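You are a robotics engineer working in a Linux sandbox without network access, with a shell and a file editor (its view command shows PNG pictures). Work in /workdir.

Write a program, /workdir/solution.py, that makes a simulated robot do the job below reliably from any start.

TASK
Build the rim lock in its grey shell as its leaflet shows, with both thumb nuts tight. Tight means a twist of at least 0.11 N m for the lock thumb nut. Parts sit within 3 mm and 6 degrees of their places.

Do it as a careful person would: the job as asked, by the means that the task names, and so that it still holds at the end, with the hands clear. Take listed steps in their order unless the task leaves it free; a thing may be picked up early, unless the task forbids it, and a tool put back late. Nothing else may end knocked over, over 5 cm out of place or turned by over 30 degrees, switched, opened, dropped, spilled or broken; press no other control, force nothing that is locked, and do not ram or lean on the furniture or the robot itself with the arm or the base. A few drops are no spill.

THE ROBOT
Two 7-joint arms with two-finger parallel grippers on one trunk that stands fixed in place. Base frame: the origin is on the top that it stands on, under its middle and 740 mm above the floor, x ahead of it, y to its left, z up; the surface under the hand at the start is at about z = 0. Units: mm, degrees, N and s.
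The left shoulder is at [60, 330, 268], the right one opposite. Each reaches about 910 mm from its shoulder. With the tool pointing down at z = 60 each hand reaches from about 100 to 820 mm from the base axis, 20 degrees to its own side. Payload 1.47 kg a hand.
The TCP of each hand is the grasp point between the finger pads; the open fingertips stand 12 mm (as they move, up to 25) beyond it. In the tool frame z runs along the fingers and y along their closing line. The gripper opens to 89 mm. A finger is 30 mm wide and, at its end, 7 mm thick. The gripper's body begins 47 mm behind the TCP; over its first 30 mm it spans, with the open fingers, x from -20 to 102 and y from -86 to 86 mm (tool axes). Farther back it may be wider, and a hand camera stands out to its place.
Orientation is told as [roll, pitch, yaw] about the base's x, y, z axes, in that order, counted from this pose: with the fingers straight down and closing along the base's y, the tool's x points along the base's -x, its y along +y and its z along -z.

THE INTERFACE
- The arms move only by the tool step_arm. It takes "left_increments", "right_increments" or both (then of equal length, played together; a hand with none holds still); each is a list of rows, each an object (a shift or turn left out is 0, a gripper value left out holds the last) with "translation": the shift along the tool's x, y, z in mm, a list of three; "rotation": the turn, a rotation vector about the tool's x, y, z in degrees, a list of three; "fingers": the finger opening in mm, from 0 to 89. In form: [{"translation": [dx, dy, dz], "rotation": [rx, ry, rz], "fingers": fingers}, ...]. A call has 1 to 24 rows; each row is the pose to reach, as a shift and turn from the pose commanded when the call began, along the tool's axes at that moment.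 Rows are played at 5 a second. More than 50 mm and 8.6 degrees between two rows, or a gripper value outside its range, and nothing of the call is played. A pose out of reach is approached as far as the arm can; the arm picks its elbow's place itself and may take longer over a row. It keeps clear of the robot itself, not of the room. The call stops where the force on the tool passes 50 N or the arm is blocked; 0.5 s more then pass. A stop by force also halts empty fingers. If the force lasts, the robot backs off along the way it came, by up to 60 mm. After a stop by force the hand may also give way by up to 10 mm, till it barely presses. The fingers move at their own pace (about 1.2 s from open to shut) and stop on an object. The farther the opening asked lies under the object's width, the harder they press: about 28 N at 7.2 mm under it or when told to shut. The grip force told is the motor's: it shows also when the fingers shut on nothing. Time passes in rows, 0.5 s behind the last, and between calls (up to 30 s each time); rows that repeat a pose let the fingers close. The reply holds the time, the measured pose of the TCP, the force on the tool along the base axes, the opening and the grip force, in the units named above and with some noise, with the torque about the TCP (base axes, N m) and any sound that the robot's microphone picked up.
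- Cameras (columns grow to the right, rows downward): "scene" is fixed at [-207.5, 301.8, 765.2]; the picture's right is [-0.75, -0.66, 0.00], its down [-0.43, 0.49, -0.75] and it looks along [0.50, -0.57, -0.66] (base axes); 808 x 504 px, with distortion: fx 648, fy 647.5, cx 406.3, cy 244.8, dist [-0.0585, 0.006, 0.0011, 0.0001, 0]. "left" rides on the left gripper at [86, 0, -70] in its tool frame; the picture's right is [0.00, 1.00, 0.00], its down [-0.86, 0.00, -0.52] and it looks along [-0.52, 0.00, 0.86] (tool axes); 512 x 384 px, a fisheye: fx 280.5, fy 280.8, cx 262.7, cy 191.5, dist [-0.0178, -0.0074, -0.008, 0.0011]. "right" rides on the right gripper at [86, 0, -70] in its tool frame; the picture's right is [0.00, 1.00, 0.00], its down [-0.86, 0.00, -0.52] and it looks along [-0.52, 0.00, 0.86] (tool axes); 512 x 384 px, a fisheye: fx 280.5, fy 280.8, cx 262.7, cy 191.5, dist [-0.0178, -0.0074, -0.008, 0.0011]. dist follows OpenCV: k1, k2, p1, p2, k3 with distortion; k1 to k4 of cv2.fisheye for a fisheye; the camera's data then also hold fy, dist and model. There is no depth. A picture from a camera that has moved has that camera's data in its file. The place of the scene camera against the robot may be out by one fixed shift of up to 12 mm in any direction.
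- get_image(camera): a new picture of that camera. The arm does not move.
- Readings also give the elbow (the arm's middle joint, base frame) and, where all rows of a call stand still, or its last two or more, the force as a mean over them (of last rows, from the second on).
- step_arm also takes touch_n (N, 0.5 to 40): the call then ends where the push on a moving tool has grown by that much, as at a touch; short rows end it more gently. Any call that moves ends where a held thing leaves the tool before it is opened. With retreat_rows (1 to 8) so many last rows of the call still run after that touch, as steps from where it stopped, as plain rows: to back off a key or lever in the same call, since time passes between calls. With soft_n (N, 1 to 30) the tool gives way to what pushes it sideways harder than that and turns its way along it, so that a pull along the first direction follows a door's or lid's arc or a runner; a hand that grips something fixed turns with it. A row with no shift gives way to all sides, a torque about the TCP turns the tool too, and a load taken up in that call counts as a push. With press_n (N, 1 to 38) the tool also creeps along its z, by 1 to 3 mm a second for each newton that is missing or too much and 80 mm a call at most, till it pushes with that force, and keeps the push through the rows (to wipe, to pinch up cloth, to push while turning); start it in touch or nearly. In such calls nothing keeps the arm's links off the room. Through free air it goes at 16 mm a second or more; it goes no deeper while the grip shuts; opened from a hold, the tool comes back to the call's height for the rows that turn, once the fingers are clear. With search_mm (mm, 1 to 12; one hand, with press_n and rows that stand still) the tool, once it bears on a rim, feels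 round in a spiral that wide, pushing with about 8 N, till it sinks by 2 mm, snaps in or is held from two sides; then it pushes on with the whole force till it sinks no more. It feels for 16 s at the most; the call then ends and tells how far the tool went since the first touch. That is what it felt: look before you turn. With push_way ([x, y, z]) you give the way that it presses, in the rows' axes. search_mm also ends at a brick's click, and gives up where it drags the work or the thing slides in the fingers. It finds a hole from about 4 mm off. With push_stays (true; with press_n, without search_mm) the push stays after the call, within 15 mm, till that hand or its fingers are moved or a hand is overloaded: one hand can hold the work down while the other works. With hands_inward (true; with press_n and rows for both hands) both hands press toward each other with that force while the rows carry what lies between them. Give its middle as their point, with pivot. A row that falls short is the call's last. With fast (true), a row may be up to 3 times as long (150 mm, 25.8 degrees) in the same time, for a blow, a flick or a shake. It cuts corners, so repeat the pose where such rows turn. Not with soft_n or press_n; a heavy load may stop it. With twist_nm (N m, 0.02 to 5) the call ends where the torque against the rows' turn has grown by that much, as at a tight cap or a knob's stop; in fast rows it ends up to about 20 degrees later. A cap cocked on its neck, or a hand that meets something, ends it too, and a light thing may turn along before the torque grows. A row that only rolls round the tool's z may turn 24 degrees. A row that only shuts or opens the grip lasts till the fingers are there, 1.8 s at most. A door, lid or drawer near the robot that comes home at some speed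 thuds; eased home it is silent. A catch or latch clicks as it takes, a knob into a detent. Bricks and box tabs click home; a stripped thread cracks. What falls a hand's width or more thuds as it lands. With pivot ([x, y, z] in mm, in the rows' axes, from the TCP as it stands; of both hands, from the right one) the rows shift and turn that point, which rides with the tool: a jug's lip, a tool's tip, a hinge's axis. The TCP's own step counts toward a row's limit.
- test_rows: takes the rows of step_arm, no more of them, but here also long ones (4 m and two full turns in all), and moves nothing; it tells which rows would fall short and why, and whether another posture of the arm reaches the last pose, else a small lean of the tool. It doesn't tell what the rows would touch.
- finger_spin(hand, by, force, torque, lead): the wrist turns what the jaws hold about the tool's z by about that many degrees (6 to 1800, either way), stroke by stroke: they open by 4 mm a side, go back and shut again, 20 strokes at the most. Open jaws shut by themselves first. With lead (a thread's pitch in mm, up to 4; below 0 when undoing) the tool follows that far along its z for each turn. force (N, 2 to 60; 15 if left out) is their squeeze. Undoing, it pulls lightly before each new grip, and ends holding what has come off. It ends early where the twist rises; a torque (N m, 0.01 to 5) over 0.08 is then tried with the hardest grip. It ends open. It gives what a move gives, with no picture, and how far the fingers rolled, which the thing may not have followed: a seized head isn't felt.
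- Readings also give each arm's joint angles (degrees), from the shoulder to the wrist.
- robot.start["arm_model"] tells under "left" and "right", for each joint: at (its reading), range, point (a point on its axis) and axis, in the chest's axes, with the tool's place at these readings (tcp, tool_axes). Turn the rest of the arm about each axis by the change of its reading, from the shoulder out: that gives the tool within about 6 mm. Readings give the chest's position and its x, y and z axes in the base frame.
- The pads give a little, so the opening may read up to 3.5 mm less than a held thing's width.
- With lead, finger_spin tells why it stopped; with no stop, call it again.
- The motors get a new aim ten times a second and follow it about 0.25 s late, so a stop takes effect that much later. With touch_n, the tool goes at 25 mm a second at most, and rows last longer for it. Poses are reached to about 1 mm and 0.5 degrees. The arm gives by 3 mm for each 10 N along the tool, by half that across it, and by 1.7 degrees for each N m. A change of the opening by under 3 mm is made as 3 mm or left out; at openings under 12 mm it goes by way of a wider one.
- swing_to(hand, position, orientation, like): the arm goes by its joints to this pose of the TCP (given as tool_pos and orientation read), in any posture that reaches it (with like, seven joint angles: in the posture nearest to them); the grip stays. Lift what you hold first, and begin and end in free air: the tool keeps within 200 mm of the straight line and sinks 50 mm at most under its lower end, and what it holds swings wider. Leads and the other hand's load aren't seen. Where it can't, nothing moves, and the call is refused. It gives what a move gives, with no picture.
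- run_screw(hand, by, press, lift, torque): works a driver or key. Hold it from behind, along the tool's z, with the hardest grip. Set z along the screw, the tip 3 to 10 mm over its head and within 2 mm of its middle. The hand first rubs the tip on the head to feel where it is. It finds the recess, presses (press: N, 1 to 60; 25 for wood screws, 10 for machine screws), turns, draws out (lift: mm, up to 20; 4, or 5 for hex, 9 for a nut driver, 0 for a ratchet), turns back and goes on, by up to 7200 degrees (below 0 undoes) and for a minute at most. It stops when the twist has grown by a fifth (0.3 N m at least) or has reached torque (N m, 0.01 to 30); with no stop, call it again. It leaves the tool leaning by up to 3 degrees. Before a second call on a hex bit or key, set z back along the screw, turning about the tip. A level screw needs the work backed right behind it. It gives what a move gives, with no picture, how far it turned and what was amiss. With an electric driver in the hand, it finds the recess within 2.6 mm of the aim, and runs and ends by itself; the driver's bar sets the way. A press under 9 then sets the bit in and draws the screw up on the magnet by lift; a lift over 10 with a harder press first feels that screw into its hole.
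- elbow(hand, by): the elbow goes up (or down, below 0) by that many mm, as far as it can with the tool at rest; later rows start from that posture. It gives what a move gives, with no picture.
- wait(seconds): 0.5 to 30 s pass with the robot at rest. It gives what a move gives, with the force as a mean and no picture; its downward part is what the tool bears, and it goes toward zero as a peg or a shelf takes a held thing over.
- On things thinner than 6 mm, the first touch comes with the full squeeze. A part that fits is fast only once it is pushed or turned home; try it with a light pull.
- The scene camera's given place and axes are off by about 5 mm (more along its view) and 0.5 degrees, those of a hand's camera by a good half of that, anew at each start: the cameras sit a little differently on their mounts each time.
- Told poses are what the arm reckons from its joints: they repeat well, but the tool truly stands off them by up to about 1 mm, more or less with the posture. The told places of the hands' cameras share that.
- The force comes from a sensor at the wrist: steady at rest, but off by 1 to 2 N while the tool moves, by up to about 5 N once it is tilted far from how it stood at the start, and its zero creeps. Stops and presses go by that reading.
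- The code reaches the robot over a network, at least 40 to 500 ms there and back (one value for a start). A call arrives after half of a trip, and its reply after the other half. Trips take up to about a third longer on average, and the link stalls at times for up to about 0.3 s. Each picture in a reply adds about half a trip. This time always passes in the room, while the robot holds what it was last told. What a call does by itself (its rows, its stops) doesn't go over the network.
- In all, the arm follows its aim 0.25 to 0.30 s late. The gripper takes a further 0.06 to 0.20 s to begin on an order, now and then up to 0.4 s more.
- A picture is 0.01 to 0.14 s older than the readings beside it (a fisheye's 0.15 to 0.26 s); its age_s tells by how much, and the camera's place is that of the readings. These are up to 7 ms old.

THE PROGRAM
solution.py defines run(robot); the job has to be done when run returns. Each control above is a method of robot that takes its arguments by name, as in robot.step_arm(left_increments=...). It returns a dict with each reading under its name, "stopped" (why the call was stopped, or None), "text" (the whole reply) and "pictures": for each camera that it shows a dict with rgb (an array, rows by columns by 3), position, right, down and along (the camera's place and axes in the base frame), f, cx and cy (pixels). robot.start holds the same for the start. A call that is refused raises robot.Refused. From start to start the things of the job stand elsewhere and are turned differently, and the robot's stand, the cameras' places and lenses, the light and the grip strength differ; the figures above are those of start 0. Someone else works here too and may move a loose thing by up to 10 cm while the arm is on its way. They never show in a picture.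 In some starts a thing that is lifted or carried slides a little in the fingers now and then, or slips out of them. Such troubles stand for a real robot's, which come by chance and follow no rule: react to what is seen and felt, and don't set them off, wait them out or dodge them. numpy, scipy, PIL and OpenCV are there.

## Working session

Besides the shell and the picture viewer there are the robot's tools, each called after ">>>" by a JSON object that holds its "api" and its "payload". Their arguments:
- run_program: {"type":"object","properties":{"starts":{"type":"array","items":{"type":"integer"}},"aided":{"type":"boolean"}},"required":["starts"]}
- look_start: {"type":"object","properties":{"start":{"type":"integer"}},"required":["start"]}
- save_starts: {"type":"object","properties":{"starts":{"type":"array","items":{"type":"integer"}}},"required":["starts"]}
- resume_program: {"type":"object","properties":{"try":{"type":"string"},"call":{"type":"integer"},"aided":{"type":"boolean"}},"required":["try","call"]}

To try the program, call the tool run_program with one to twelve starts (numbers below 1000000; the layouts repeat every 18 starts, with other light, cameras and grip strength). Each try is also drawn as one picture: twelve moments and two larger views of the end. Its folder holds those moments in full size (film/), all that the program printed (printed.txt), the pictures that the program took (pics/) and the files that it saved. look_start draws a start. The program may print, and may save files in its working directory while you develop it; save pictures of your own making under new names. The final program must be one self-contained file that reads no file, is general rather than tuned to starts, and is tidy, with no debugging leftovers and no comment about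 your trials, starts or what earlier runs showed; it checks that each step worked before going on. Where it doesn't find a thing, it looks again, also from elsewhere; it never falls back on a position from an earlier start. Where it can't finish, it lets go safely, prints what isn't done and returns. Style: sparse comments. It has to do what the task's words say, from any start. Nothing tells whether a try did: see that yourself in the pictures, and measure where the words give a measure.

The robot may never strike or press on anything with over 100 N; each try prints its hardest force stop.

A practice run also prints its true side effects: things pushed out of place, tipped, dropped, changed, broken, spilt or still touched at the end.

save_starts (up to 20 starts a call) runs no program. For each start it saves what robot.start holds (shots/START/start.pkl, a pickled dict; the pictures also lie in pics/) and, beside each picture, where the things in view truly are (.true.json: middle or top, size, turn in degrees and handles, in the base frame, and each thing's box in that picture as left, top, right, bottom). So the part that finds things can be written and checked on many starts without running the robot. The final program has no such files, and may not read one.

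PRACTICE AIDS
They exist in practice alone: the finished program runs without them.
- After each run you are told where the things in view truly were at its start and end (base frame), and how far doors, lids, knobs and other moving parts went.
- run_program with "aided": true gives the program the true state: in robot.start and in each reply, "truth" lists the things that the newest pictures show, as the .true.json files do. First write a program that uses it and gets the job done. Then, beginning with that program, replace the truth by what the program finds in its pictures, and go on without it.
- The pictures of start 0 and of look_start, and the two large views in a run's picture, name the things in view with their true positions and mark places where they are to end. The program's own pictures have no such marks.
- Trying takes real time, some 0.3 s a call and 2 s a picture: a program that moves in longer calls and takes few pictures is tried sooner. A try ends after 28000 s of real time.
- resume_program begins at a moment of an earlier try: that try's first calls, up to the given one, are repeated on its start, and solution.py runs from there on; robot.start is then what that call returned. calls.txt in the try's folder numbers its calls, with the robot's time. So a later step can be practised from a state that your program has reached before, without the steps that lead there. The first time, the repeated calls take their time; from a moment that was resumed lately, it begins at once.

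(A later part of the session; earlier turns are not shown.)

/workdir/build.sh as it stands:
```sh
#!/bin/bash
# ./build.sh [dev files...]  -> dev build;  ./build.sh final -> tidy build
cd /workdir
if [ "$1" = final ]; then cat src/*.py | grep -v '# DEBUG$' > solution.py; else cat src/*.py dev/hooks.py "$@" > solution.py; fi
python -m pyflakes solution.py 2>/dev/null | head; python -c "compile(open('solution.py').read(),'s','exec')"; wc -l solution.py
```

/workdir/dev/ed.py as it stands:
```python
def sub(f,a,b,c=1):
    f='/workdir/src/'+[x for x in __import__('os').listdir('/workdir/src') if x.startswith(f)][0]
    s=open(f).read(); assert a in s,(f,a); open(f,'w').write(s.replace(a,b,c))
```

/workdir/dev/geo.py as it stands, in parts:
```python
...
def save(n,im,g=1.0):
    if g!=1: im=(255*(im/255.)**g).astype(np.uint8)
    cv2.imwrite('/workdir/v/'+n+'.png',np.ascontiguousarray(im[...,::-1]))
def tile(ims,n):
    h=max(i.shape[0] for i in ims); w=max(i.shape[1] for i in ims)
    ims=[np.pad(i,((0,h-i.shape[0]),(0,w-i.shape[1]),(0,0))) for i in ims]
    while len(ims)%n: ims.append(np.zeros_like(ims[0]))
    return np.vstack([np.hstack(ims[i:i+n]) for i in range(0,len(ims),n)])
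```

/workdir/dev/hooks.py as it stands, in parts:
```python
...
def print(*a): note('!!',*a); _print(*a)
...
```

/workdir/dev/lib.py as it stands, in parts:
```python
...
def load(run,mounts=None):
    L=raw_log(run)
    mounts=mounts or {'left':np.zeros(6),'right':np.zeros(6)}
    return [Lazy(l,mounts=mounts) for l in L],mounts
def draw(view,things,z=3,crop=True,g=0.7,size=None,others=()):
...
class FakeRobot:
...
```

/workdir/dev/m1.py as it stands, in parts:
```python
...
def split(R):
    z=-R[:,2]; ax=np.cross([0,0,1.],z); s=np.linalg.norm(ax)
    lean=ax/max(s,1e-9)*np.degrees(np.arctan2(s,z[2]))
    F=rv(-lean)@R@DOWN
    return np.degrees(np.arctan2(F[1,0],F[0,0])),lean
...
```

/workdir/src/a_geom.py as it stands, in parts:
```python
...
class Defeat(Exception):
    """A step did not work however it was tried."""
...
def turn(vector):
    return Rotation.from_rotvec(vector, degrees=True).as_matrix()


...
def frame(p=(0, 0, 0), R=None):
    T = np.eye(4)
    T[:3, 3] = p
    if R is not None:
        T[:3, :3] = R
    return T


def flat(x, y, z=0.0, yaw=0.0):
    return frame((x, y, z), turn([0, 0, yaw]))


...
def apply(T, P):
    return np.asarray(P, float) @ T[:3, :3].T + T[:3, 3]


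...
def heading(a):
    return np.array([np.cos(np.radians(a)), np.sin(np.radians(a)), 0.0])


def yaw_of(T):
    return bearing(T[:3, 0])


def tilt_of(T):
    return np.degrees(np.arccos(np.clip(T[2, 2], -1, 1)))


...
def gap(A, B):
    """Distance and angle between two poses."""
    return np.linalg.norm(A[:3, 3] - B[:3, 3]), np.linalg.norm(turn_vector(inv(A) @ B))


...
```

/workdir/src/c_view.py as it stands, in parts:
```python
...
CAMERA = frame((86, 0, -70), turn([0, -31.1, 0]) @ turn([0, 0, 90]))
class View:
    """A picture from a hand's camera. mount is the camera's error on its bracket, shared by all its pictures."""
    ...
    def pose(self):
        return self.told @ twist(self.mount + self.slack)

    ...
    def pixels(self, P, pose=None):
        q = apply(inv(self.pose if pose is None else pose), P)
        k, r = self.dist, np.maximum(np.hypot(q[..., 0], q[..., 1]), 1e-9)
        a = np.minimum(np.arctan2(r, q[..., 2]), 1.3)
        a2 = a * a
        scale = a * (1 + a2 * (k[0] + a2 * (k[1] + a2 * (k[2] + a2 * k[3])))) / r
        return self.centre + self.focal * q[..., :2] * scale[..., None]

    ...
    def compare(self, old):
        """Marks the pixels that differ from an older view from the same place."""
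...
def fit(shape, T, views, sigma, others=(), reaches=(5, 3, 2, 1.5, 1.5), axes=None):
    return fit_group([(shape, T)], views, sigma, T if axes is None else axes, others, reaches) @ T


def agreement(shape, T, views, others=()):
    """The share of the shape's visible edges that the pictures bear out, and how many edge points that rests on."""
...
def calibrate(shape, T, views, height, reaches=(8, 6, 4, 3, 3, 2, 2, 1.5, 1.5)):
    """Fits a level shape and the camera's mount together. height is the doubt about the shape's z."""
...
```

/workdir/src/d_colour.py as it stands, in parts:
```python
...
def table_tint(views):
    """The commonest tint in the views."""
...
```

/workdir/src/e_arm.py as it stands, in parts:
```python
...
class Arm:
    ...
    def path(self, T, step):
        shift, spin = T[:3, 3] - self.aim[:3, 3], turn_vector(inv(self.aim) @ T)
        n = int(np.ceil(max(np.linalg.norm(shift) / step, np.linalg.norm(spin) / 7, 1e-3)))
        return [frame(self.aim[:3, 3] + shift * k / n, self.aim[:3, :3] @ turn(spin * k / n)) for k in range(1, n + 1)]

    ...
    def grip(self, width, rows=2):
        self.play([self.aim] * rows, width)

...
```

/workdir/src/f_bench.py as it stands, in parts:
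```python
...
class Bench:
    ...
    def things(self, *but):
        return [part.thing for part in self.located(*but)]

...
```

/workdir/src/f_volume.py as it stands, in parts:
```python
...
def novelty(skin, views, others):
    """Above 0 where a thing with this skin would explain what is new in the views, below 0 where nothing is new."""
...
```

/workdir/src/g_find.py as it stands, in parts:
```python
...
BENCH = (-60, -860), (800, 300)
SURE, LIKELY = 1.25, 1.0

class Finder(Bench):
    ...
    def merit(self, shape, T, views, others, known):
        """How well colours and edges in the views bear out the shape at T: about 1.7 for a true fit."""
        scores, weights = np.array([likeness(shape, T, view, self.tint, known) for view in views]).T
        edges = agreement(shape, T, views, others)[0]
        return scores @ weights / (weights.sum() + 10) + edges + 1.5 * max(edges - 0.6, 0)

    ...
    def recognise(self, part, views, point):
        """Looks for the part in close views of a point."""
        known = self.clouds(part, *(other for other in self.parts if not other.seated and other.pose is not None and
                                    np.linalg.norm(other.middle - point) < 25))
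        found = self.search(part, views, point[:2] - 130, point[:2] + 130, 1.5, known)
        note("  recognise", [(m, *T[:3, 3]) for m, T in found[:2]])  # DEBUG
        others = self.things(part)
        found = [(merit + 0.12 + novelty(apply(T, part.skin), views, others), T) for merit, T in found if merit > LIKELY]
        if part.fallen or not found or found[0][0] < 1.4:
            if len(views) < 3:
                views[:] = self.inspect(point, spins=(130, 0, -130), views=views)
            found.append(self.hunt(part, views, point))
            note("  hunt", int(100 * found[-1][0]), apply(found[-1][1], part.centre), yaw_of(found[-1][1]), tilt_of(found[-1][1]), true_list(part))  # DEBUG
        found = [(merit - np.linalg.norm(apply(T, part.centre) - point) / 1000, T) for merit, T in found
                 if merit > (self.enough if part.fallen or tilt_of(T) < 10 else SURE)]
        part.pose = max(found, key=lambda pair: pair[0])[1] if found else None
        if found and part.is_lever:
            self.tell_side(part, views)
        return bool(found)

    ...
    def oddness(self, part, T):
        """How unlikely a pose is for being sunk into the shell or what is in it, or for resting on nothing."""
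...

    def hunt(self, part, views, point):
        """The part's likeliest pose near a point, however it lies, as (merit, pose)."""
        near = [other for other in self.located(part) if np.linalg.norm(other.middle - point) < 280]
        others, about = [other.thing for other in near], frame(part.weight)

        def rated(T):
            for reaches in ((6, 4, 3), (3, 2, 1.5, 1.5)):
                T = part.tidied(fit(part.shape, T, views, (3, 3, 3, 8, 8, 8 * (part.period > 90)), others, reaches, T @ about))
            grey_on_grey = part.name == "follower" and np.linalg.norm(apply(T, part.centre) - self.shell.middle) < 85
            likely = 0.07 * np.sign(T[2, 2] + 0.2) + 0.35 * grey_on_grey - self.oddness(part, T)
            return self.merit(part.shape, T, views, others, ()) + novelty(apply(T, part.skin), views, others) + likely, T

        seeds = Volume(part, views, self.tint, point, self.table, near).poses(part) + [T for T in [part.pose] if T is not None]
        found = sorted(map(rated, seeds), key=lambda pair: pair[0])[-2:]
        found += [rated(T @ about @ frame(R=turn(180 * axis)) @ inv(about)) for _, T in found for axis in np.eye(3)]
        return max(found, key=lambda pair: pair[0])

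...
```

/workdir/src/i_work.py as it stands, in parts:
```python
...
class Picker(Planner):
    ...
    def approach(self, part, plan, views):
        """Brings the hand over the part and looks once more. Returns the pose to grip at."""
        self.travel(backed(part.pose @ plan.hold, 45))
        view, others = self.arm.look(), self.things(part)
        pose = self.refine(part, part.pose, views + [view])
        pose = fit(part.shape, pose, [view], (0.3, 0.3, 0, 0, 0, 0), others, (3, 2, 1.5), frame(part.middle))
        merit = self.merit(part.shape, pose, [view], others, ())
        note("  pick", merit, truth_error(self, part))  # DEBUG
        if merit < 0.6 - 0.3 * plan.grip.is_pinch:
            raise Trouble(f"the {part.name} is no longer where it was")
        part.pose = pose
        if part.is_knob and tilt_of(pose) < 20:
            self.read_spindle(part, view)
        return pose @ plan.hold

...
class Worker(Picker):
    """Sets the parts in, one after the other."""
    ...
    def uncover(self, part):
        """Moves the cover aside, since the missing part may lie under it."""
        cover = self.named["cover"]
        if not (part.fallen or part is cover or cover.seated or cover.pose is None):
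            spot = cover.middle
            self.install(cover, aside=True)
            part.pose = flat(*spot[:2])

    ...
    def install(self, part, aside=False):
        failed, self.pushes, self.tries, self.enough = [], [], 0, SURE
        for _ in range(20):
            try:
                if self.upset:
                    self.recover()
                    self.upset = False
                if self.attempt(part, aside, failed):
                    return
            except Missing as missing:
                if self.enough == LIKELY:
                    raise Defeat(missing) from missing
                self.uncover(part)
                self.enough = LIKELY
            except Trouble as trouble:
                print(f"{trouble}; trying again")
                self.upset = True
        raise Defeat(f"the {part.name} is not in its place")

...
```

```bash
cd /workdir; cat > dev/p1.py <<'EOF'
"""offline worker from the pictures of a final-build run"""
import sys; sys.path.insert(0,'/workdir/dev')
from lib import *
from PIL import Image
def pic_view(run,n,mount,width=89):
    f=f'/workdir/runs/{run}/pics/{n:03d}_right'; d=json.load(open(f+'.json')); d['rgb']=np.array(Image.open(f+'.png').convert('RGB'))
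    R=np.array([d['right'],d['down'],d['along']]).T; R=Rotation.from_matrix(R).as_matrix()
    return View(d,mount,frame(d['position'],R)@inv(CAMERA),width)
def numbers(run): return sorted(int(f.split('/')[-1].split('_')[0]) for f in glob.glob(f'/workdir/runs/{run}/pics/*_right.png'))[1:]
def worker(run,S0):
    n=int(run.split('start')[1]); w=Worker(FakeRobot(n)); N=numbers(run); m=w.arm.mount
    w.views=[pic_view(run,k,m) for k in N[:9]]; w.tint=table_tint(w.views)
    w.shell.pose=calibrate(w.shell.shape,S0,[pic_view(run,k,m) for k in N[9:19]],0.5); w.table=w.shell.pose[2,3]-22; w.tall=[]
    return w
def seat(w,*names):
    for n in names: p=w.named[n]; p.pose=w.shell.pose@p.seat; p.seated=True
def crop(v,P,r=70,s=320,g=0.55):
    c=v.pixels(np.array(P,float)).astype(int).clip(r,None); im=255*(v.rgb/255.)**g
    return cv2.resize(im[c[1]-r:c[1]+r,c[0]-r:c[0]+r].astype(np.uint8),(s,s),interpolation=cv2.INTER_CUBIC)
EOF
cat > /tmp/t.py <<'EOF'
import sys; sys.path.insert(0,'/workdir/dev')
from p1 import *
run='033_start64'; w=worker(run,flat(350,-250,22,-90)); print(w.shell.pose[:3,3],w.arm.mount,[p.name for p in w.parts])
vs={k:pic_view(run,k,w.arm.mount) for k in (226,229,232,235,260,267,270,273,276,279,282,293)}
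save('a',tile([crop(v,(352,-255,29)) for v in vs.values()],4))
EOF
python3 /tmp/t.py
```

```text
[ 350.53 -250.83   21.99] [ 2.45  1.19 -0.21 -0.04  0.29 -0.06] ['dead bolt', 'brass lever', 'black lever', 'copper lever', 'latch bolt', 'latch spring', 'follower', 'cover', 'first thumb nut', 'second thumb nut', 'knob']Traceback (most recent call last):
  File "/tmp/t.py", line 4, in <module>
    vs={k:pic_view(run,k,w.arm.mount) for k in (226,229,232,235,260,267,270,273,276,279,282,293)}
          ~~~~~~~~^^^^^^^^^^^^^^^^^^^
  File "/workdir/dev/p1.py", line 6, in pic_view
    f=f'/workdir/runs/{run}/pics/{n:03d}_right'; d=json.load(open(f+'.json')); d['rgb']=np.array(Image.open(f+'.png').convert('RGB'))
                                                             ~~~~^^^^^^^^^^^
FileNotFoundError: [Errno 2] No such file or directory: '/workdir/runs/033_start64/pics/232_right.json'
```

View /workdir/v/a.png

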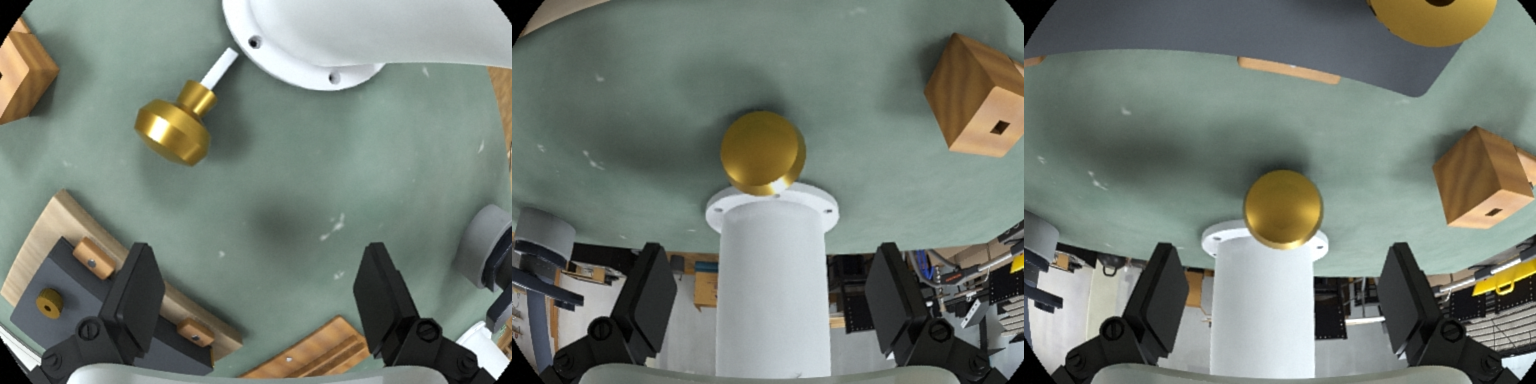

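```bash
cd /workdir; ls runs/033_start64/pics/*.png | sed 's/.*\///; s/_right.png//' | tr '\n' ' '; echo; sed -n 222,300p runs/033_start64/calls.txt | awk '{printf "%s:%s:%s ", $1,$2,substr($4,1,4)}'
```

```text
000_left.png 000 000_scene.png 009 013 016 020 024 027 031 035 038 043 047 051 054 058 062 065 069 073 077 080 091 095 098 102 105 109 112 116 120 123 127 137 142 156 160 163 173 183 186 189 198 209 212 216 219 222 226 229 240 247 251 254 265 268 271 274 278 281 284 294 301 309 312 315 318 321 325 337 340 344 347 350 353 365 368 372 375 378 381 384 387 391 394 397 400 404 408 411 414 417 420 423 426 429 433 436 439 442 445 448 451 454 457 460 464 467 470 473 476 479 482 485 488 491 495 498 501 504 507 512 515 518 523 526 529 532 535 538 542 545 548 551 554 557 560 563 567 570 573 576 579 582 585 588 592 595 598 601 604 608 611 614 617 620 624 627 630 633 636 639 642 645 648 652 655 658 661 664 667 670 673 676 679 682 685 688 691 694 698 701 704 707 710 715 718 721 725 728 731 735 738 741 744 747 750 753 756 759 762 766 769 
222:389.7:step 223:391.7:step 224:393.9:swin 225:395.4:wait 226:395.8:get_ 227:398.9:swin 228:400.4:wait 229:400.8:get_ 230:403.9:swin 231:405.3:wait 232:405.7:get_ 233:408.8:swin 234:410.2:wait 235:410.7:get_ 236:413.8:swin 237:415.2:wait 238:415.6:get_ 239:420.6:swin 240:422.0:wait 241:422.5:get_ 242:426.4:swin 243:427.8:wait 244:428.2:get_ 245:430.6:step 246:432.9:step 247:435.1:step 248:436.4:step 249:437.8:step 250:439.2:step 251:441.5:step 252:443.0:wait 253:443.5:get_ 254:444.9:step 255:446.4:step 256:450.4:step 257:451.9:swin 258:453.1:step 259:454.5:wait 260:454.9:get_ 261:457.1:step 262:458.8:step 263:460.9:step 264:462.1:step 265:464.4:swin 266:465.8:wait 267:466.2:get_ 268:469.2:swin 269:470.6:wait 270:471.0:get_ 271:474.1:swin 272:475.5:wait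 273:475.9:get_ 274:478.9:swin 275:480.3:wait 276:480.8:get_ 277:483.1:swin 278:484.6:wait 279:485.0:get_ 280:490.0:swin 281:491.3:wait 282:491.8:get_ 283:524.3:step 284:527.6:swin 285:530.8:step 286:532.9:step 287:536.7:step 288:537.8:step 289:539.7:step 290:542.1:step 291:545.5:swin 292:546.9:wait 293:547.3:get_ 294:550.3:swin 295:551.8:wait 296:552.2:get_ 297:555.2:swin 298:556.6:wait 299:557.1:get_ 300:560.1:swin 
```

```bash
cd /workdir; cat >> dev/p1.py <<'EOF'
def by_call(run):
    calls=[int(l.split()[0]) for l in open(f'/workdir/runs/{run}/calls.txt') if 'get_image' in l]
    return dict(zip(calls,numbers(run)))
EOF
cat > /tmp/t.py <<'EOF'
import sys; sys.path.insert(0,'/workdir/dev')
from p1 import *
run='033_start64'; w=worker(run,flat(350,-250,22,-90)); M=by_call(run); print(len(M),len(numbers(run)))
vs={k:pic_view(run,M[k],w.arm.mount) for k in (226,229,232,235,260,267,270,273,276,279,282,293)}
save('a',tile([crop(v,(352,-255,29),80) for v in vs.values()],4))
EOF
python3 /tmp/t.py
```

```text
201 201
```

View /workdir/v/a.png

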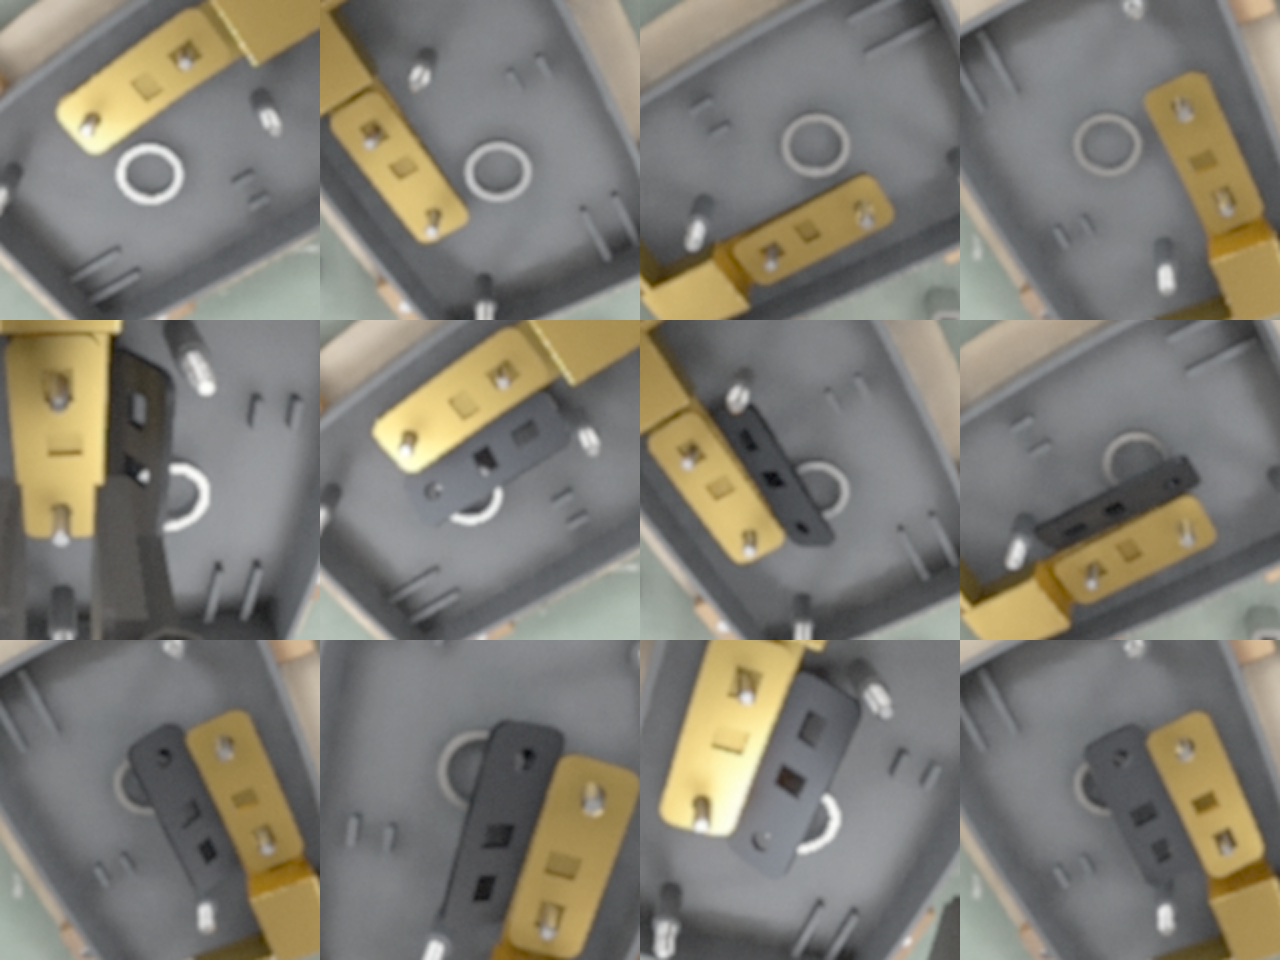

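```bash
cd /workdir; cat > /tmp/t.py <<'EOF'
import sys; sys.path.insert(0,'/workdir/dev')
from p1 import *
run='033_start64'; w=worker(run,flat(350,-250,22,-90)); M=by_call(run); V=lambda ks:[pic_view(run,M[k],w.arm.mount) for k in ks]
seat(w,'dead bolt','brass lever'); rec=V((226,229,232,235)); part=w.named['black lever']; part.fallen=True
IM=[]
for ks in ((267,270,273,276,279,282),(293,296,299,302,305,308),(319,322,325,328,331,334)):
    vs=V([k for k in ks if k in M])
    for v,o in itertools.product(vs,rec):
        if gap(v.hand,o.hand)[0]<4: v.compare(o)
    part.pose=flat(350,-250,28,-90); o=w.things(part)
    m,T=w.hunt(part,vs,np.array([350,-250,30.]))
    f=lambda T:(apply(T,part.centre).round(1),round(yaw_of(T)),round(tilt_of(T)),'merit %.2f agree %.2f nov %.2f odd %.2f'%(w.merit(part.shape,T,vs,o,()),agreement(part.shape,T,vs,o)[0],novelty(apply(T,part.skin),vs,o),w.oddness(part,T)))
    print(len(vs),round(m,2),*f(T))
    c=[frame((352,-255,29),turn([0,0,-92])@turn(heading(a)*t))@frame(-part.centre) for a in range(0,360,90) for t in (8,20)]
    c=[fit(part.shape,T,vs,(1,1,1,4,4,2),o,(3,2,1.5),T@frame(part.centre)) for T in c]
    B=max(c,key=lambda T:agreement(part.shape,T,vs,o)[0]); print('  true',*f(B))
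    IM+=[cv2.resize(draw(v,[(part.shape,T)],size=250),(250,250)) for v in vs[:5]]
save('a',tile(IM,5))
EOF
python3 /tmp/t.py
```

```text
6 1.41 [ 344.8 -248.5   31.4] -91 40 merit 1.10 agree 0.56 nov 0.24 odd 0.00
  true [ 352.  -253.9   29.3] -92 20 merit 0.48 agree 0.15 nov 0.24 odd 1.26
6 1.42 [ 345.9 -248.7   28.6] -92 4 merit 1.15 agree 0.52 nov 0.20 odd 0.00
  true [ 353.6 -256.2   30.8] -93 18 merit 0.44 agree 0.15 nov 0.23 odd 0.68
6 0.85 [ 353.1 -255.    28.4] -92 14 merit 0.83 agree 0.42 nov 0.24 odd 0.30
  true [ 352.8 -255.    28. ] -92 4 merit 0.90 agree 0.47 nov 0.25 odd 0.44
```

View /workdir/v/a.png

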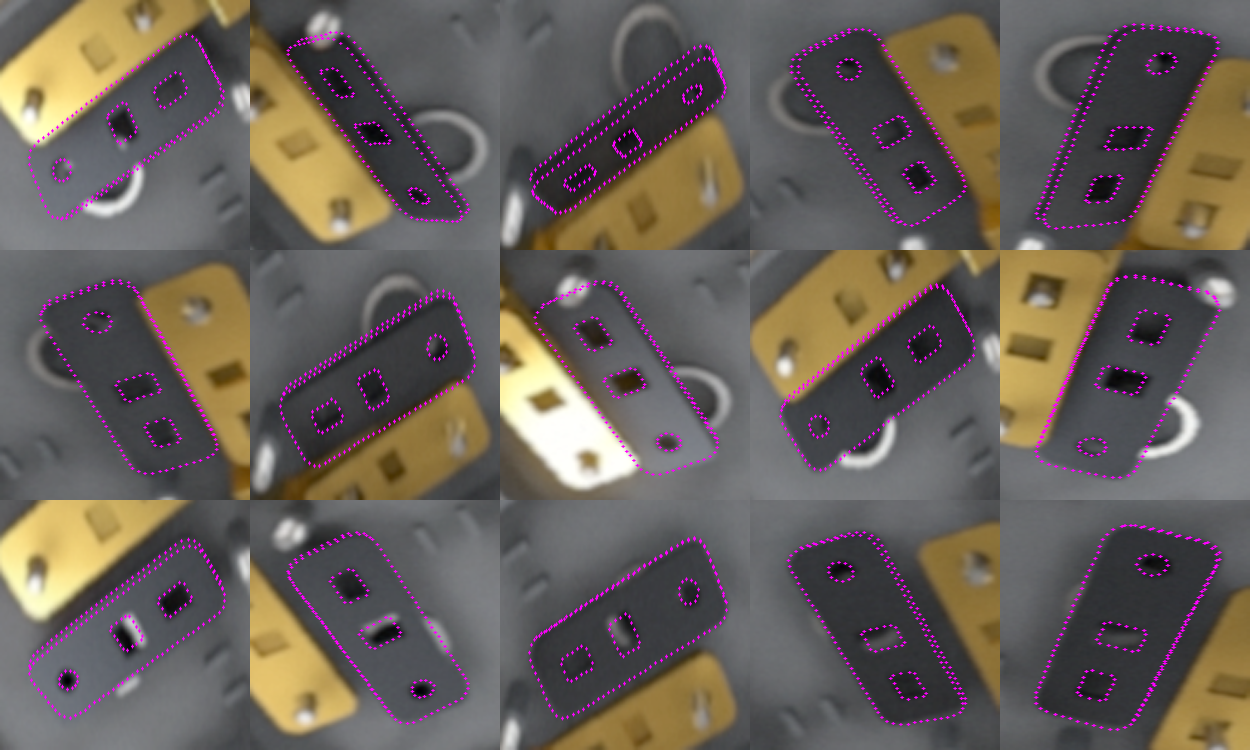

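```bash
cd /workdir; cp -r src bak/src_1735; cat > /tmp/e.py <<'EOF'
import sys; sys.path.insert(0,'dev')
from ed import sub
sub('g_','SURE, LIKELY = 1.25, 1.0','SURE, LIKELY, FAINT = 1.25, 1.0, 0.7')
sub('g_','''            grey_on_grey = part.name == "follower" and np.linalg.norm(apply(T, part.centre) - self.shell.middle) < 85
            likely = 0.07 * np.sign(T[2, 2] + 0.2) + 0.35 * grey_on_grey - self.oddness(part, T)
''','''            likely = 0.07 * np.sign(T[2, 2] + 0.2) + self.allowance(part, T) - self.oddness(part, T)
''')
sub('g_','''    def hunt(self, part, views, point):
''','''    def allowance(self, part, T):
        """What a grey or black part's merit lacks for lying in the grey shell."""
        return 0.35 * (part.name in ("follower", "black lever") and np.linalg.norm(apply(T, part.centre) - self.shell.middle) < 85)

    def hunt(self, part, views, point):
''')
sub('g_','''                 if merit > (self.enough if part.fallen or tilt_of(T) < 10 else SURE)]
''','''                 if merit + max(novelty(apply(T, part.skin), views, others), 0) / 2 >
                 (self.enough if part.fallen or tilt_of(T) < 10 else self.enough + 0.25 * (self.enough < SURE))]
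''')
sub('i_','''        if merit < 0.6 - 0.3 * plan.grip.is_pinch:
''','''        if merit < 0.6 - max(0.3 * plan.grip.is_pinch, self.allowance(part, pose)):
''')
sub('i_','''                if self.enough == LIKELY:
                    raise Defeat(missing) from missing
                self.uncover(part)
                self.enough = LIKELY
''','''                if self.enough == FAINT:
                    raise Defeat(missing) from missing
                if self.enough == SURE:
                    self.uncover(part)
                    self.enough = LIKELY
                else:
                    self.enough = FAINT
''')
EOF
python3 /tmp/e.py; sed -n '/def recognise/,/def tell_side/p' src/g_find.py; cat src/f_bench.py
```

```text
    def recognise(self, part, views, point):
        """Looks for the part in close views of a point."""
        known = self.clouds(part, *(other for other in self.parts if not other.seated and other.pose is not None and
                                    np.linalg.norm(other.middle - point) < 25))
        found = self.search(part, views, point[:2] - 130, point[:2] + 130, 1.5, known)
        note("  recognise", [(m, *T[:3, 3]) for m, T in found[:2]])  # DEBUG
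        others = self.things(part)
        found = [(merit + 0.12 + novelty(apply(T, part.skin), views, others), T) for merit, T in found if merit > LIKELY]
        if part.fallen or not found or found[0][0] < 1.4:
            if len(views) < 3:
                views[:] = self.inspect(point, spins=(130, 0, -130), views=views)
            found.append(self.hunt(part, views, point))
            note("  hunt", int(100 * found[-1][0]), apply(found[-1][1], part.centre), yaw_of(found[-1][1]), tilt_of(found[-1][1]), true_list(part))  # DEBUG
        found = [(merit - np.linalg.norm(apply(T, part.centre) - point) / 1000, T) for merit, T in found
                 if merit + max(novelty(apply(T, part.skin), views, others), 0) / 2 >
                 (self.enough if part.fallen or tilt_of(T) < 10 else self.enough + 0.25 * (self.enough < SURE))]
        part.pose = max(found, key=lambda pair: pair[0])[1] if found else None
        if found and part.is_lever:
            self.tell_side(part, views)
        return bool(found)

    def tell_side(self, lever, views):
# ---------------------------------------------------------------- the bench and the ways across it

def column(x, y, radius, top):
    return np.array([(*p, z) for p in circle(x, y, radius, 40) for z in np.arange(0, top, 10)])


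def room_for(T, width, points):
    """The hand's distance from the nearest of the points, up to about 15 mm."""
    q = apply(inv(T), points)
    reach = np.where(q[:, 2] > -20, 30, 125)
    q = q[(np.abs(q[:, 0]) < reach) & (np.abs(q[:, 1]) < width / 2 + reach * 0.4 + 20) & (q[:, 2] < 38) & (q[:, 2] > -315)]
    return min(hand_shape(round(width)).depth(q).min(), 15.0) if len(q) else 15.0


def lowest(T, width, first=0):
    """The height of the hand's lowest corner, counting its solids from this one on."""
    return apply(T, np.vstack(hand_shape(round(width)).corners[first:]))[:, 2].min()


def backed(T, distance):
    return T @ frame((0, 0, -distance))


class Bench:
    """What is known of the things on the bench, and safe moves of the working arm among them."""

    def __init__(self, robot):
        self.link = Link(robot)
        self.arm, self.idle = Arm(self.link, "right"), Arm(self.link, "left")
        self.parts = kit()
        self.shell = Part("shell", shell_shape(), 0)
        trunk = np.vstack([column(0, 0, 58, 25), column(0, 0, 45, 420)])
        self.posts = [trunk] + [column(*arm.base[:2], 66, 300) for arm in (self.arm, self.idle)]
        self.tall, self.blocks, self.views, self.tint = [], np.zeros((0, 3)), [], None
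        self.table, self.stands, self.record = 0.0, [], []
        self.held = self.inside = self.plan = self.match = None
        self.named = {part.name: part for part in self.parts}

    def located(self, *but):
        return [part for part in (self.shell, *self.parts) if part.pose is not None and part is not self.held and part not in but]

    def things(self, *but):
        return [part.thing for part in self.located(*but)]

    def is_in_shell(self, part):
        return np.all(np.abs(apply(inv(self.shell.pose), part.middle)[:2]) < (85, 60))

    def obstacles(self, *but):
        return np.vstack([points[points[:, 2] < top] for points, top in zip(self.posts, (420, 150, 300))] + self.tall +
                         [self.blocks] + [apply(part.pose, part.skin) for part in self.located(*but)])

    def is_free(self, T, points, margin, floor=0.0):
        """Whether the hand, with what it holds, keeps this far from the points and stays above floor."""
        if lowest(T, self.arm.width) < floor or room_for(T, self.arm.width, points) < margin:
            return False
        if self.held is None:
            return True
        pose = T @ self.inside
        q = apply(inv(pose), points)
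        q = q[np.linalg.norm(q, axis=1) < 150]
        return apply(pose, self.held.shape.vertices)[:, 2].min() > floor and (not len(q) or self.held.shape.depth(q).min() > margin)

    def can_work_at(self, T):
        return self.arm.posture(T, 0, 22) is not None and self.arm.posture(backed(T, 45), 3, 22) is not None

    def is_by_column(self, T):
        return np.linalg.norm(T[:2, 3] - self.arm.base[:2]) < 170

    def clears_body(self, T, opening):
        """Asks the robot about poses close to the arm's own column."""
        if not self.is_by_column(T):
            return True
        text = self.link.robot.test_rows(**{f"{self.arm.name}_increments": self.arm.rows([backed(T, 45), backed(T, -4)], opening)})["text"]
        note("    test", text[:200])  # DEBUG
        return "no clear posture" not in text

    def clears_forearm(self, pivots):
        tall, elbow, way = np.vstack(self.tall + [self.blocks]), pivots[3], pivots[5] - pivots[3]
        shares = ((tall - elbow) @ way / (way @ way)).clip(0, 1)
        return np.linalg.norm(tall - elbow - np.outer(shares, way), axis=1).min(initial=99) > 65

    def swing_is_free(self, q0, q1, points):
        steps = int(np.abs(q1 - q0)[:6].max() / 2.5 + abs(q1[6] - q0[6]) / 15) + 2
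        stages = (self.arm.forward(q0 + (q1 - q0) * k / steps) for k in range(1, steps))
        return all(self.is_free(T, points, 9, 50) and self.clears_forearm(pivots) for T, pivots, _ in stages)

    def stations(self, poses):
        return [(T, q) for T, q in ((T, self.arm.posture(T)) for T in poses) if q is not None]

    def shaft(self, T):
        """Poses behind T along the fingers, or straight above it where they lean far."""
        way = T[:3, 2] / T[2, 2] if T[2, 2] < -0.7 else UP
        return self.stations(moved(T, way * (z - T[2, 3])) for z in (110, 150) if z > T[2, 3] + 10)

    def heights(self, T):
        """Upright poses high above T, or as near that as the trunk allows."""
        base, spin = self.arm.base, wrist_turn(self.arm.base, T)
        azimuth, radius = bearing(T[:3, 3] - base), np.linalg.norm(T[:2, 3] - base[:2])
        return self.stations(frame(base + heading(a) * np.clip(radius, 240, 560 - z / 2) + UP * z, tool(a + 180 + spin))
                             for z in (200, 330) for a in {azimuth, min(azimuth, 50)})

    def travel(self, T):
        """Takes the hand to T, a pose in free air, by the lowest way that is clear."""
        arm, points = self.arm, self.obstacles()
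        distance, angle = gap(arm.aim, T)
        if distance < 40 and angle < 12:
            return self.move(T)
        starts, ends, points = [(arm.aim, arm.joints)] + self.shaft(arm.aim), self.stations([T]), points[points[:, 2] > 25][::2]
        if not ends:
            raise NoWay("out of reach")
        here, there = self.heights(arm.aim), self.heights(T)
        is_clear = functools.cache(lambda q0, q1: self.swing_is_free(np.array(q0), np.array(q1), points))
        middles = [()] + [(high,) for high in here + there] + list(itertools.product(here, there))
        routes = [(start, *middle, end) for start in starts for middle in middles for end in ends + self.shaft(T)]
        for route in sorted(routes, key=lambda route: sum(pose[2, 3] for pose, _ in route)):
            if all(is_clear(tuple(a[1]), tuple(b[1])) for a, b in itertools.pairwise(route)):
                if route[0] is not starts[0]:
                    self.move(route[0][0], rest=0)
                for pose, q in route[1:]:
                    if not self.hop(pose, q):
                        raise NoWay("the arm can't swing that way")
                return self.move(T) if gap(arm.aim, T)[0] > 1 else None
        raise NoWay("no clear way")

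    def carry(self, q):
        """Follows the way of a swing at a slow pace."""
        arm, q0 = self.arm, self.arm.joints
        coarse = [arm.forward(q0 + (q - q0) * s)[0] for s in np.linspace(0, 1, 9)]
        n = int(8 * max(max(distance / 18, angle / 6) for distance, angle in itertools.starmap(gap, itertools.pairwise(coarse)))) + 1
        error = untwist(inv(coarse[0]) @ arm.aim)
        if arm.play([arm.forward(q0 + (q - q0) * s)[0] @ twist(error * (1 - s)) for s in np.linspace(0, 1, n + 1)[1:]]):
            raise Trouble("stopped on the way")
        note("  carried", n, arm.joints - q)  # DEBUG

    def hop(self, T, q):
        if self.held:
            self.carry(q)
        try:
            if self.arm.swing(T, q):
                raise Trouble("stopped on the way")
        except NoWay:
            return False
        return True

    def move(self, T, rest=1, **options):
        if self.arm.line(T, rest=rest, **options):
            raise Trouble("stopped on the way")

    def views_from(self, poses):
        """Views from those of the poses that the hand can get to."""
        for T in poses:
            try:
                self.travel(T)
            except NoWay:
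                continue
            yield self.arm.look()

    def viewpoints(self, point, distance, slant, spin, avoid=()):
        """Reachable poses that show the point from well clear of everything, best first; spin is the wrist turn wanted."""
        out, points = bearing(point - self.arm.base), self.obstacles()
        shifts = [np.zeros(3)] + [heading(out + a) * 55 for a in (180, 90, -90, 0)]
        options = itertools.product((0, 45, -45, 90, -90, 130, -130), (0, 15, -15, -30), shifts)
        for turned, lean, shift in sorted(options, key=lambda o: abs(o[0] - spin) + 3 * abs(o[1]) + 1.5 * np.linalg.norm(o[2])):
            T = viewing(point + shift, turn(heading(out + 90) * -lean) @ tool(out + 180 + turned), distance, slant)
            is_new = all(np.linalg.norm(view.eye - apply(T, CAMERA[:3, 3])) > 45 for view in avoid)
            if is_new and self.arm.posture(T) is not None and self.is_free(T, points, 15, 60):
                yield T

    def view_of(self, *arguments):
        """A list of one view from the best viewpoint that the hand can get to, or of none."""
        return list(itertools.islice(self.views_from(itertools.islice(self.viewpoints(*arguments), 12)), 1))
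```

```bash
cd /workdir; cat > /tmp/e.py <<'EOF'
import sys; sys.path.insert(0,'dev')
from ed import sub
sub('g_','''        found = [(merit - np.linalg.norm(apply(T, part.centre) - point) / 1000, T) for merit, T in found
                 if merit + max(novelty(apply(T, part.skin), views, others), 0) / 2 >
                 (self.enough if part.fallen or tilt_of(T) < 10 else self.enough + 0.25 * (self.enough < SURE))]
''','''
        def needed(T):
            unexpected = not part.fallen and tilt_of(T) > 10
            return min(self.enough + 0.25 * unexpected, SURE) - max(novelty(apply(T, part.skin), views, others), 0) / 2

        found = [(merit - np.linalg.norm(apply(T, part.centre) - point) / 1000, T) for merit, T in found if merit > needed(T)]
''')
EOF
python3 /tmp/e.py; ./build.sh; cat src/e_arm.py
```

```text
2293 solution.py
# ---------------------------------------------------------------- the arms

def wrist_turn(base, T):
    """The tool's turn away from the wrist's middle, at which the camera is on the side away from the shoulder."""
    axis = np.cross(UP, -T[:3, 2])
    upright = turn(-unit(axis) * np.degrees(np.arccos(np.clip(-T[2, 2], -1, 1)))) @ T[:3, :3]
    return wrap(bearing(upright[:, 0]) - bearing(T[:3, 3] - 150 * T[:3, 2] - base))


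class Link:
    """The connection to the robot, with its newest readings."""

    def __init__(self, robot):
        self.robot, self.readings = robot, robot.start

    def call(self, name, **arguments):
        try:
            self.readings = getattr(self.robot, name)(**arguments)
        except self.robot.Refused as refusal:
            raise NoWay("the robot refuses the move") from refusal
        return self.readings


class Arm:
    """One arm: its kinematics, its moves and its camera. aim is the pose last commanded."""

    def __init__(self, link, name):
        self.link, self.name = link, name
        start = link.robot.start
        model, chest = start["arm_model"][name], frame(start["chest position"], np.array(start["chest axes"]).T)
        self.zero, self.limits = np.array(model["at"]), np.array(model["range"])
        self.pivots, self.axes = apply(chest, model["point"]), unit(np.array(model["axis"]) @ chest[:3, :3].T)
        self.home = chest @ frame(model["tcp"], Rotation.from_matrix(np.array(model["tool_axes"]).T).as_matrix())
        self.base = self.pivots[0] * (1, 1, 0)
        self.sense = np.sign(self.axes[0, 2])
        self.mount = np.zeros(6)
        self.aim = self.pose

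    def read(self, key):
        return self.link.readings[f"{self.name}_{key}"]

    @property
    def pose(self):
        roll, pitch, yaw = self.read("orientation")
        return frame(self.read("tool_pos"), tool(yaw, pitch, roll))

    @property
    def width(self):
        return self.read("gripper_width")

    @property
    def joints(self):
        return np.array(self.read("joint angles"))

    @property
    def force(self):
        return np.array(self.link.readings.get(f"{self.name}_mean force", self.read("ft_force")))

    def forward(self, q):
        """The tool's pose at these joint angles, with the joints' places and axes."""
        T, pivots, axes = np.eye(4), [], []
        for R, pivot, axis in zip(turn(self.axes * (q - self.zero)[:, None]), self.pivots, self.axes):
            pivots.append(apply(T, pivot))
            axes.append(T[:3, :3] @ axis)
            T = T @ frame(pivot - R @ pivot, R)
        return T @ self.home, np.array(pivots), np.array(axes)

    def posture(self, T, fold=2.5, roll=16):
        """Joint angles for this pose with the elbow up and every joint off its end, or None."""
        azimuth = bearing(T[:3, 3] - 150 * T[:3, 2] - self.base)
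        q = np.array([azimuth * self.sense, 0, 0, 125, 0, 55, -wrist_turn(self.base, T) * self.sense])
        free = [0, 1, 3, 4, 5, 6]
        for _ in range(40):
            at, pivots, axes = self.forward(q)
            error = np.r_[T[:3, 3] - at[:3, 3], 4 * turn_vector(T[:3, :3] @ at[:3, :3].T)]
            if np.abs(error).max() < 0.2:
                low, high = (self.limits + [[10, -10], [8, -8], [0, 0], [42, -fold], [95, -95], [108, -20], [roll, -roll]]).T
                return q if np.all((low < q) & (q < high)) else None
            J = np.vstack([np.radians(np.cross(axes, at[:3, 3] - pivots)).T, 4 * axes.T])[:, free]
            step = np.linalg.solve(J.T @ J + 0.02 * np.eye(6), J.T @ error)
            q[free] += step * min(1, 25 / np.abs(step).max())
        return None

    def rows(self, poses, fingers=None):
        rows = []
        for T in poses:
            step = untwist(inv(self.aim) @ T)
            rows.append({"translation": step[:3].tolist(), "rotation": step[3:].tolist()})
            if fingers is not None:
                rows[-1]["fingers"] = float(np.clip(fingers, 0, 89))
        return rows

    def play(self, poses, fingers=None, **options):
        """Moves through the poses. Returns why it was stopped, if it was."""
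        for k in range(0, len(poses), 24):
            part = poses[k:k + 24]
            reply = self.link.call("step_arm", **{f"{self.name}_increments": self.rows(part, fingers)}, **options)
            distance, angle = gap(self.pose, part[-1])
            if (reply["stopped"] and "changed by" not in reply["stopped"]) or "thud" in reply["text"] or (not reply["stopped"] and (distance > 12 or angle > 3)): note("  STOP", reply["stopped"], distance, angle, self.pose[:3, 3], self.width, [l for l in reply["text"].split("\n") if "sound" in l or "thud" in l])  # DEBUG
            if reply["stopped"] or distance > 12 or angle > 3 or "press_n" in options:
                self.aim = self.pose
                return reply["stopped"] or ("fell short" if "press_n" not in options else None)
            self.aim = part[-1]
        return None

    def path(self, T, step):
        shift, spin = T[:3, 3] - self.aim[:3, 3], turn_vector(inv(self.aim) @ T)
        n = int(np.ceil(max(np.linalg.norm(shift) / step, np.linalg.norm(spin) / 7, 1e-3)))
        return [frame(self.aim[:3, 3] + shift * k / n, self.aim[:3, :3] @ turn(spin * k / n)) for k in range(1, n + 1)]

    def line(self, T, fingers=None, step=25, rest=1, **options):
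        return self.play(self.path(T, step) + [T] * rest, fingers, **options)

    def toward(self, T):
        """The aim that puts the tool at T, given how far it stands off its aim now."""
        return T @ inv(self.pose) @ self.aim

    def settle(self, T):
        for _ in range(3):
            distance, angle = gap(self.pose, T)
            if (distance < 0.2 and angle < 0.25) or self.line(self.toward(T), step=3, touch_n=8):
                break

    def feel(self, T, step=2.0, force=3.0):
        """Goes gently to T. True if it touched something on the way."""
        return bool(self.line(self.toward(T), step=step, touch_n=force))

    def grip(self, width, rows=2):
        self.play([self.aim] * rows, width)

    def swing(self, T, q):
        angles = Rotation.from_matrix(T[:3, :3] @ DOWN).as_euler("xyz", degrees=True)
        reply = self.link.call("swing_to", hand=self.name, position=T[:3, 3].tolist(), orientation=angles.tolist(), like=q.tolist())
        if reply["stopped"]: note("  SWING STOP", reply["stopped"], self.pose[:3, 3], self.width, [l for l in reply["text"].split("\n") if "sound" in l or "thud" in l])  # DEBUG
        self.aim = self.pose if reply["stopped"] or gap(self.pose, T)[0] > 4 else T
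        return reply["stopped"]

    def look(self):
        self.link.call("wait", seconds=0.5)
        reply = self.link.robot.get_image(camera=self.name)
        log_view(self, reply)  # DEBUG
        return View(reply["pictures"][self.name], self.mount, self.pose, self.width)


def viewing(point, R, distance, slant=31.0):
    """The tool pose, turned as R, whose camera has the point at this distance, slant degrees off the tool's z."""
    ray = np.array([-np.sin(np.radians(slant)), 0, np.cos(np.radians(slant))])
    return frame(point - R @ (CAMERA[:3, 3] + ray * distance), R)
```

>>> {"api": "run_program", "payload": {"starts": [64,65], "aided": true}}

```text
start 64: the program ran to its end; ended at 1947 s after 934 calls; force stops 0; side effects: none; picture: runs/034_start64/film.png
truly, at the start (base frame, mm): dead bolt middle [195.0, -155.0, 9.0], turned 15.0 degrees; brass lock lever middle [323.0, -25.0, 18.0], turned -87.0 degrees; black lock lever middle [260.0, -23.0, 18.0], turned -93.0 degrees; copper lock lever middle [215.0, -30.0, 18.0], turned -90.0 degrees; latch bolt middle [489.0, 67.0, 9.0], turned 164.0 degrees; lock follower middle [234.0, -277.0, 10.0], turned 144.0 degrees; latch spring middle [352.0, -395.0, 5.0], turned 111.0 degrees; lock cover middle [404.0, -499.0, 20.0], turned -175.0 degrees; door knob middle [219.0, -337.0, 38.0], turned 177.0 degrees; lock thumb nut middle [159.0, -390.0, 7.0], turned -61.0 degrees; lock thumb nut middle [114.0, -233.0, 7.0], turned -39.0 degrees; rim lock leaflet middle [619.0, -252.0, 133.0], turned -91.0 degrees
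truly, at the end (base frame, mm): dead bolt middle [322.0, -220.0, 31.0], turned -90.0 degrees; brass lock lever middle [321.0, -243.0, 27.0], turned -88.0 degrees; black lock lever middle [322.0, -243.0, 30.0], turned -90.0 degrees; copper lock lever middle [322.0, -243.0, 33.0], turned -91.0 degrees; latch bolt middle [379.0, -222.0, 31.0], turned -90.0 degrees; lock follower middle [360.0, -262.0, 32.0], turned -87.0 degrees; latch spring middle [383.0, -306.0, 27.0], turned -90.0 degrees; lock cover middle [350.0, -250.0, 50.0], turned -89.0 degrees; door knob middle [353.0, -262.0, 64.0], turned -178.0 degrees; lock thumb nut middle [322.0, -308.0, 52.0], turned -30.0 degrees; lock thumb nut middle [353.0, -210.0, 52.0], turned -87.0 degrees; rim lock leaflet middle [619.0, -252.0, 133.0], turned -91.0 degrees; black dimmer knob middle [225.0, 390.0, 17.0], turned -90.0 degrees
stopped on the way; trying again
the first thumb nut has slipped out; trying again
The lock is built and both thumb nuts are tight.

start 65: the program ran to its end; ended at 2748 s after 1418 calls; force stops 0; side effects: none; picture: runs/034_start65/film.png
truly, at the start (base frame, mm): dead bolt middle [189.0, -214.0, 9.0], turned 156.0 degrees; brass lock lever middle [328.0, -24.0, 18.0], turned -91.0 degrees; black lock lever middle [261.0, -30.0, 18.0], turned -94.0 degrees; copper lock lever middle [215.0, -30.0, 18.0], turned -90.0 degrees; latch bolt middle [342.0, 102.0, 9.0], turned 135.0 degrees; lock follower middle [144.0, -424.0, 10.0], turned 87.0 degrees; latch spring middle [142.0, -102.0, 5.0], turned 19.0 degrees; lock cover middle [389.0, -416.0, 17.0], turned 1.0 degrees; door knob middle [360.0, -583.0, 38.0], turned 120.0 degrees; lock thumb nut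 middle [175.0, -323.0, 7.0], turned -51.0 degrees; lock thumb nut middle [308.0, -516.0, 7.0], turned 122.0 degrees; rim lock leaflet middle [604.0, -202.0, 133.0], turned -85.0 degrees
truly, at the end (base frame, mm): dead bolt middle [322.0, -219.0, 31.0], turned -91.0 degrees; brass lock lever middle [322.0, -243.0, 27.0], turned -88.0 degrees; black lock lever middle [321.0, -243.0, 30.0], turned -90.0 degrees; copper lock lever middle [322.0, -243.0, 33.0], turned -89.0 degrees; latch bolt middle [379.0, -223.0, 31.0], turned -90.0 degrees; lock follower middle [360.0, -262.0, 32.0], turned -88.0 degrees; latch spring middle [383.0, -306.0, 27.0], turned 90.0 degrees; lock cover middle [350.0, -251.0, 50.0], turned -90.0 degrees; door knob middle [353.0, -263.0, 64.0], turned -88.0 degrees; lock thumb nut middle [353.0, -210.0, 52.0], turned -44.0 degrees; lock thumb nut middle [322.0, -308.0, 52.0], turned 150.0 degrees; rim lock leaflet middle [604.0, -202.0, 133.0], turned -85.0 degrees; black dimmer knob middle [225.0, 390.0, 17.0], turned -90.0 degrees
the brass lever has slipped out; trying again
the brass lever is not between the fingers; trying again
the fingers met something above the brass lever; trying again
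the black lever is not between the fingers; trying again
stopped on the way; trying again
stopped on the way; trying again
the knob has turned in the fingers; trying again
stopped on the way; trying again
The lock is built and both thumb nuts are tight.
```

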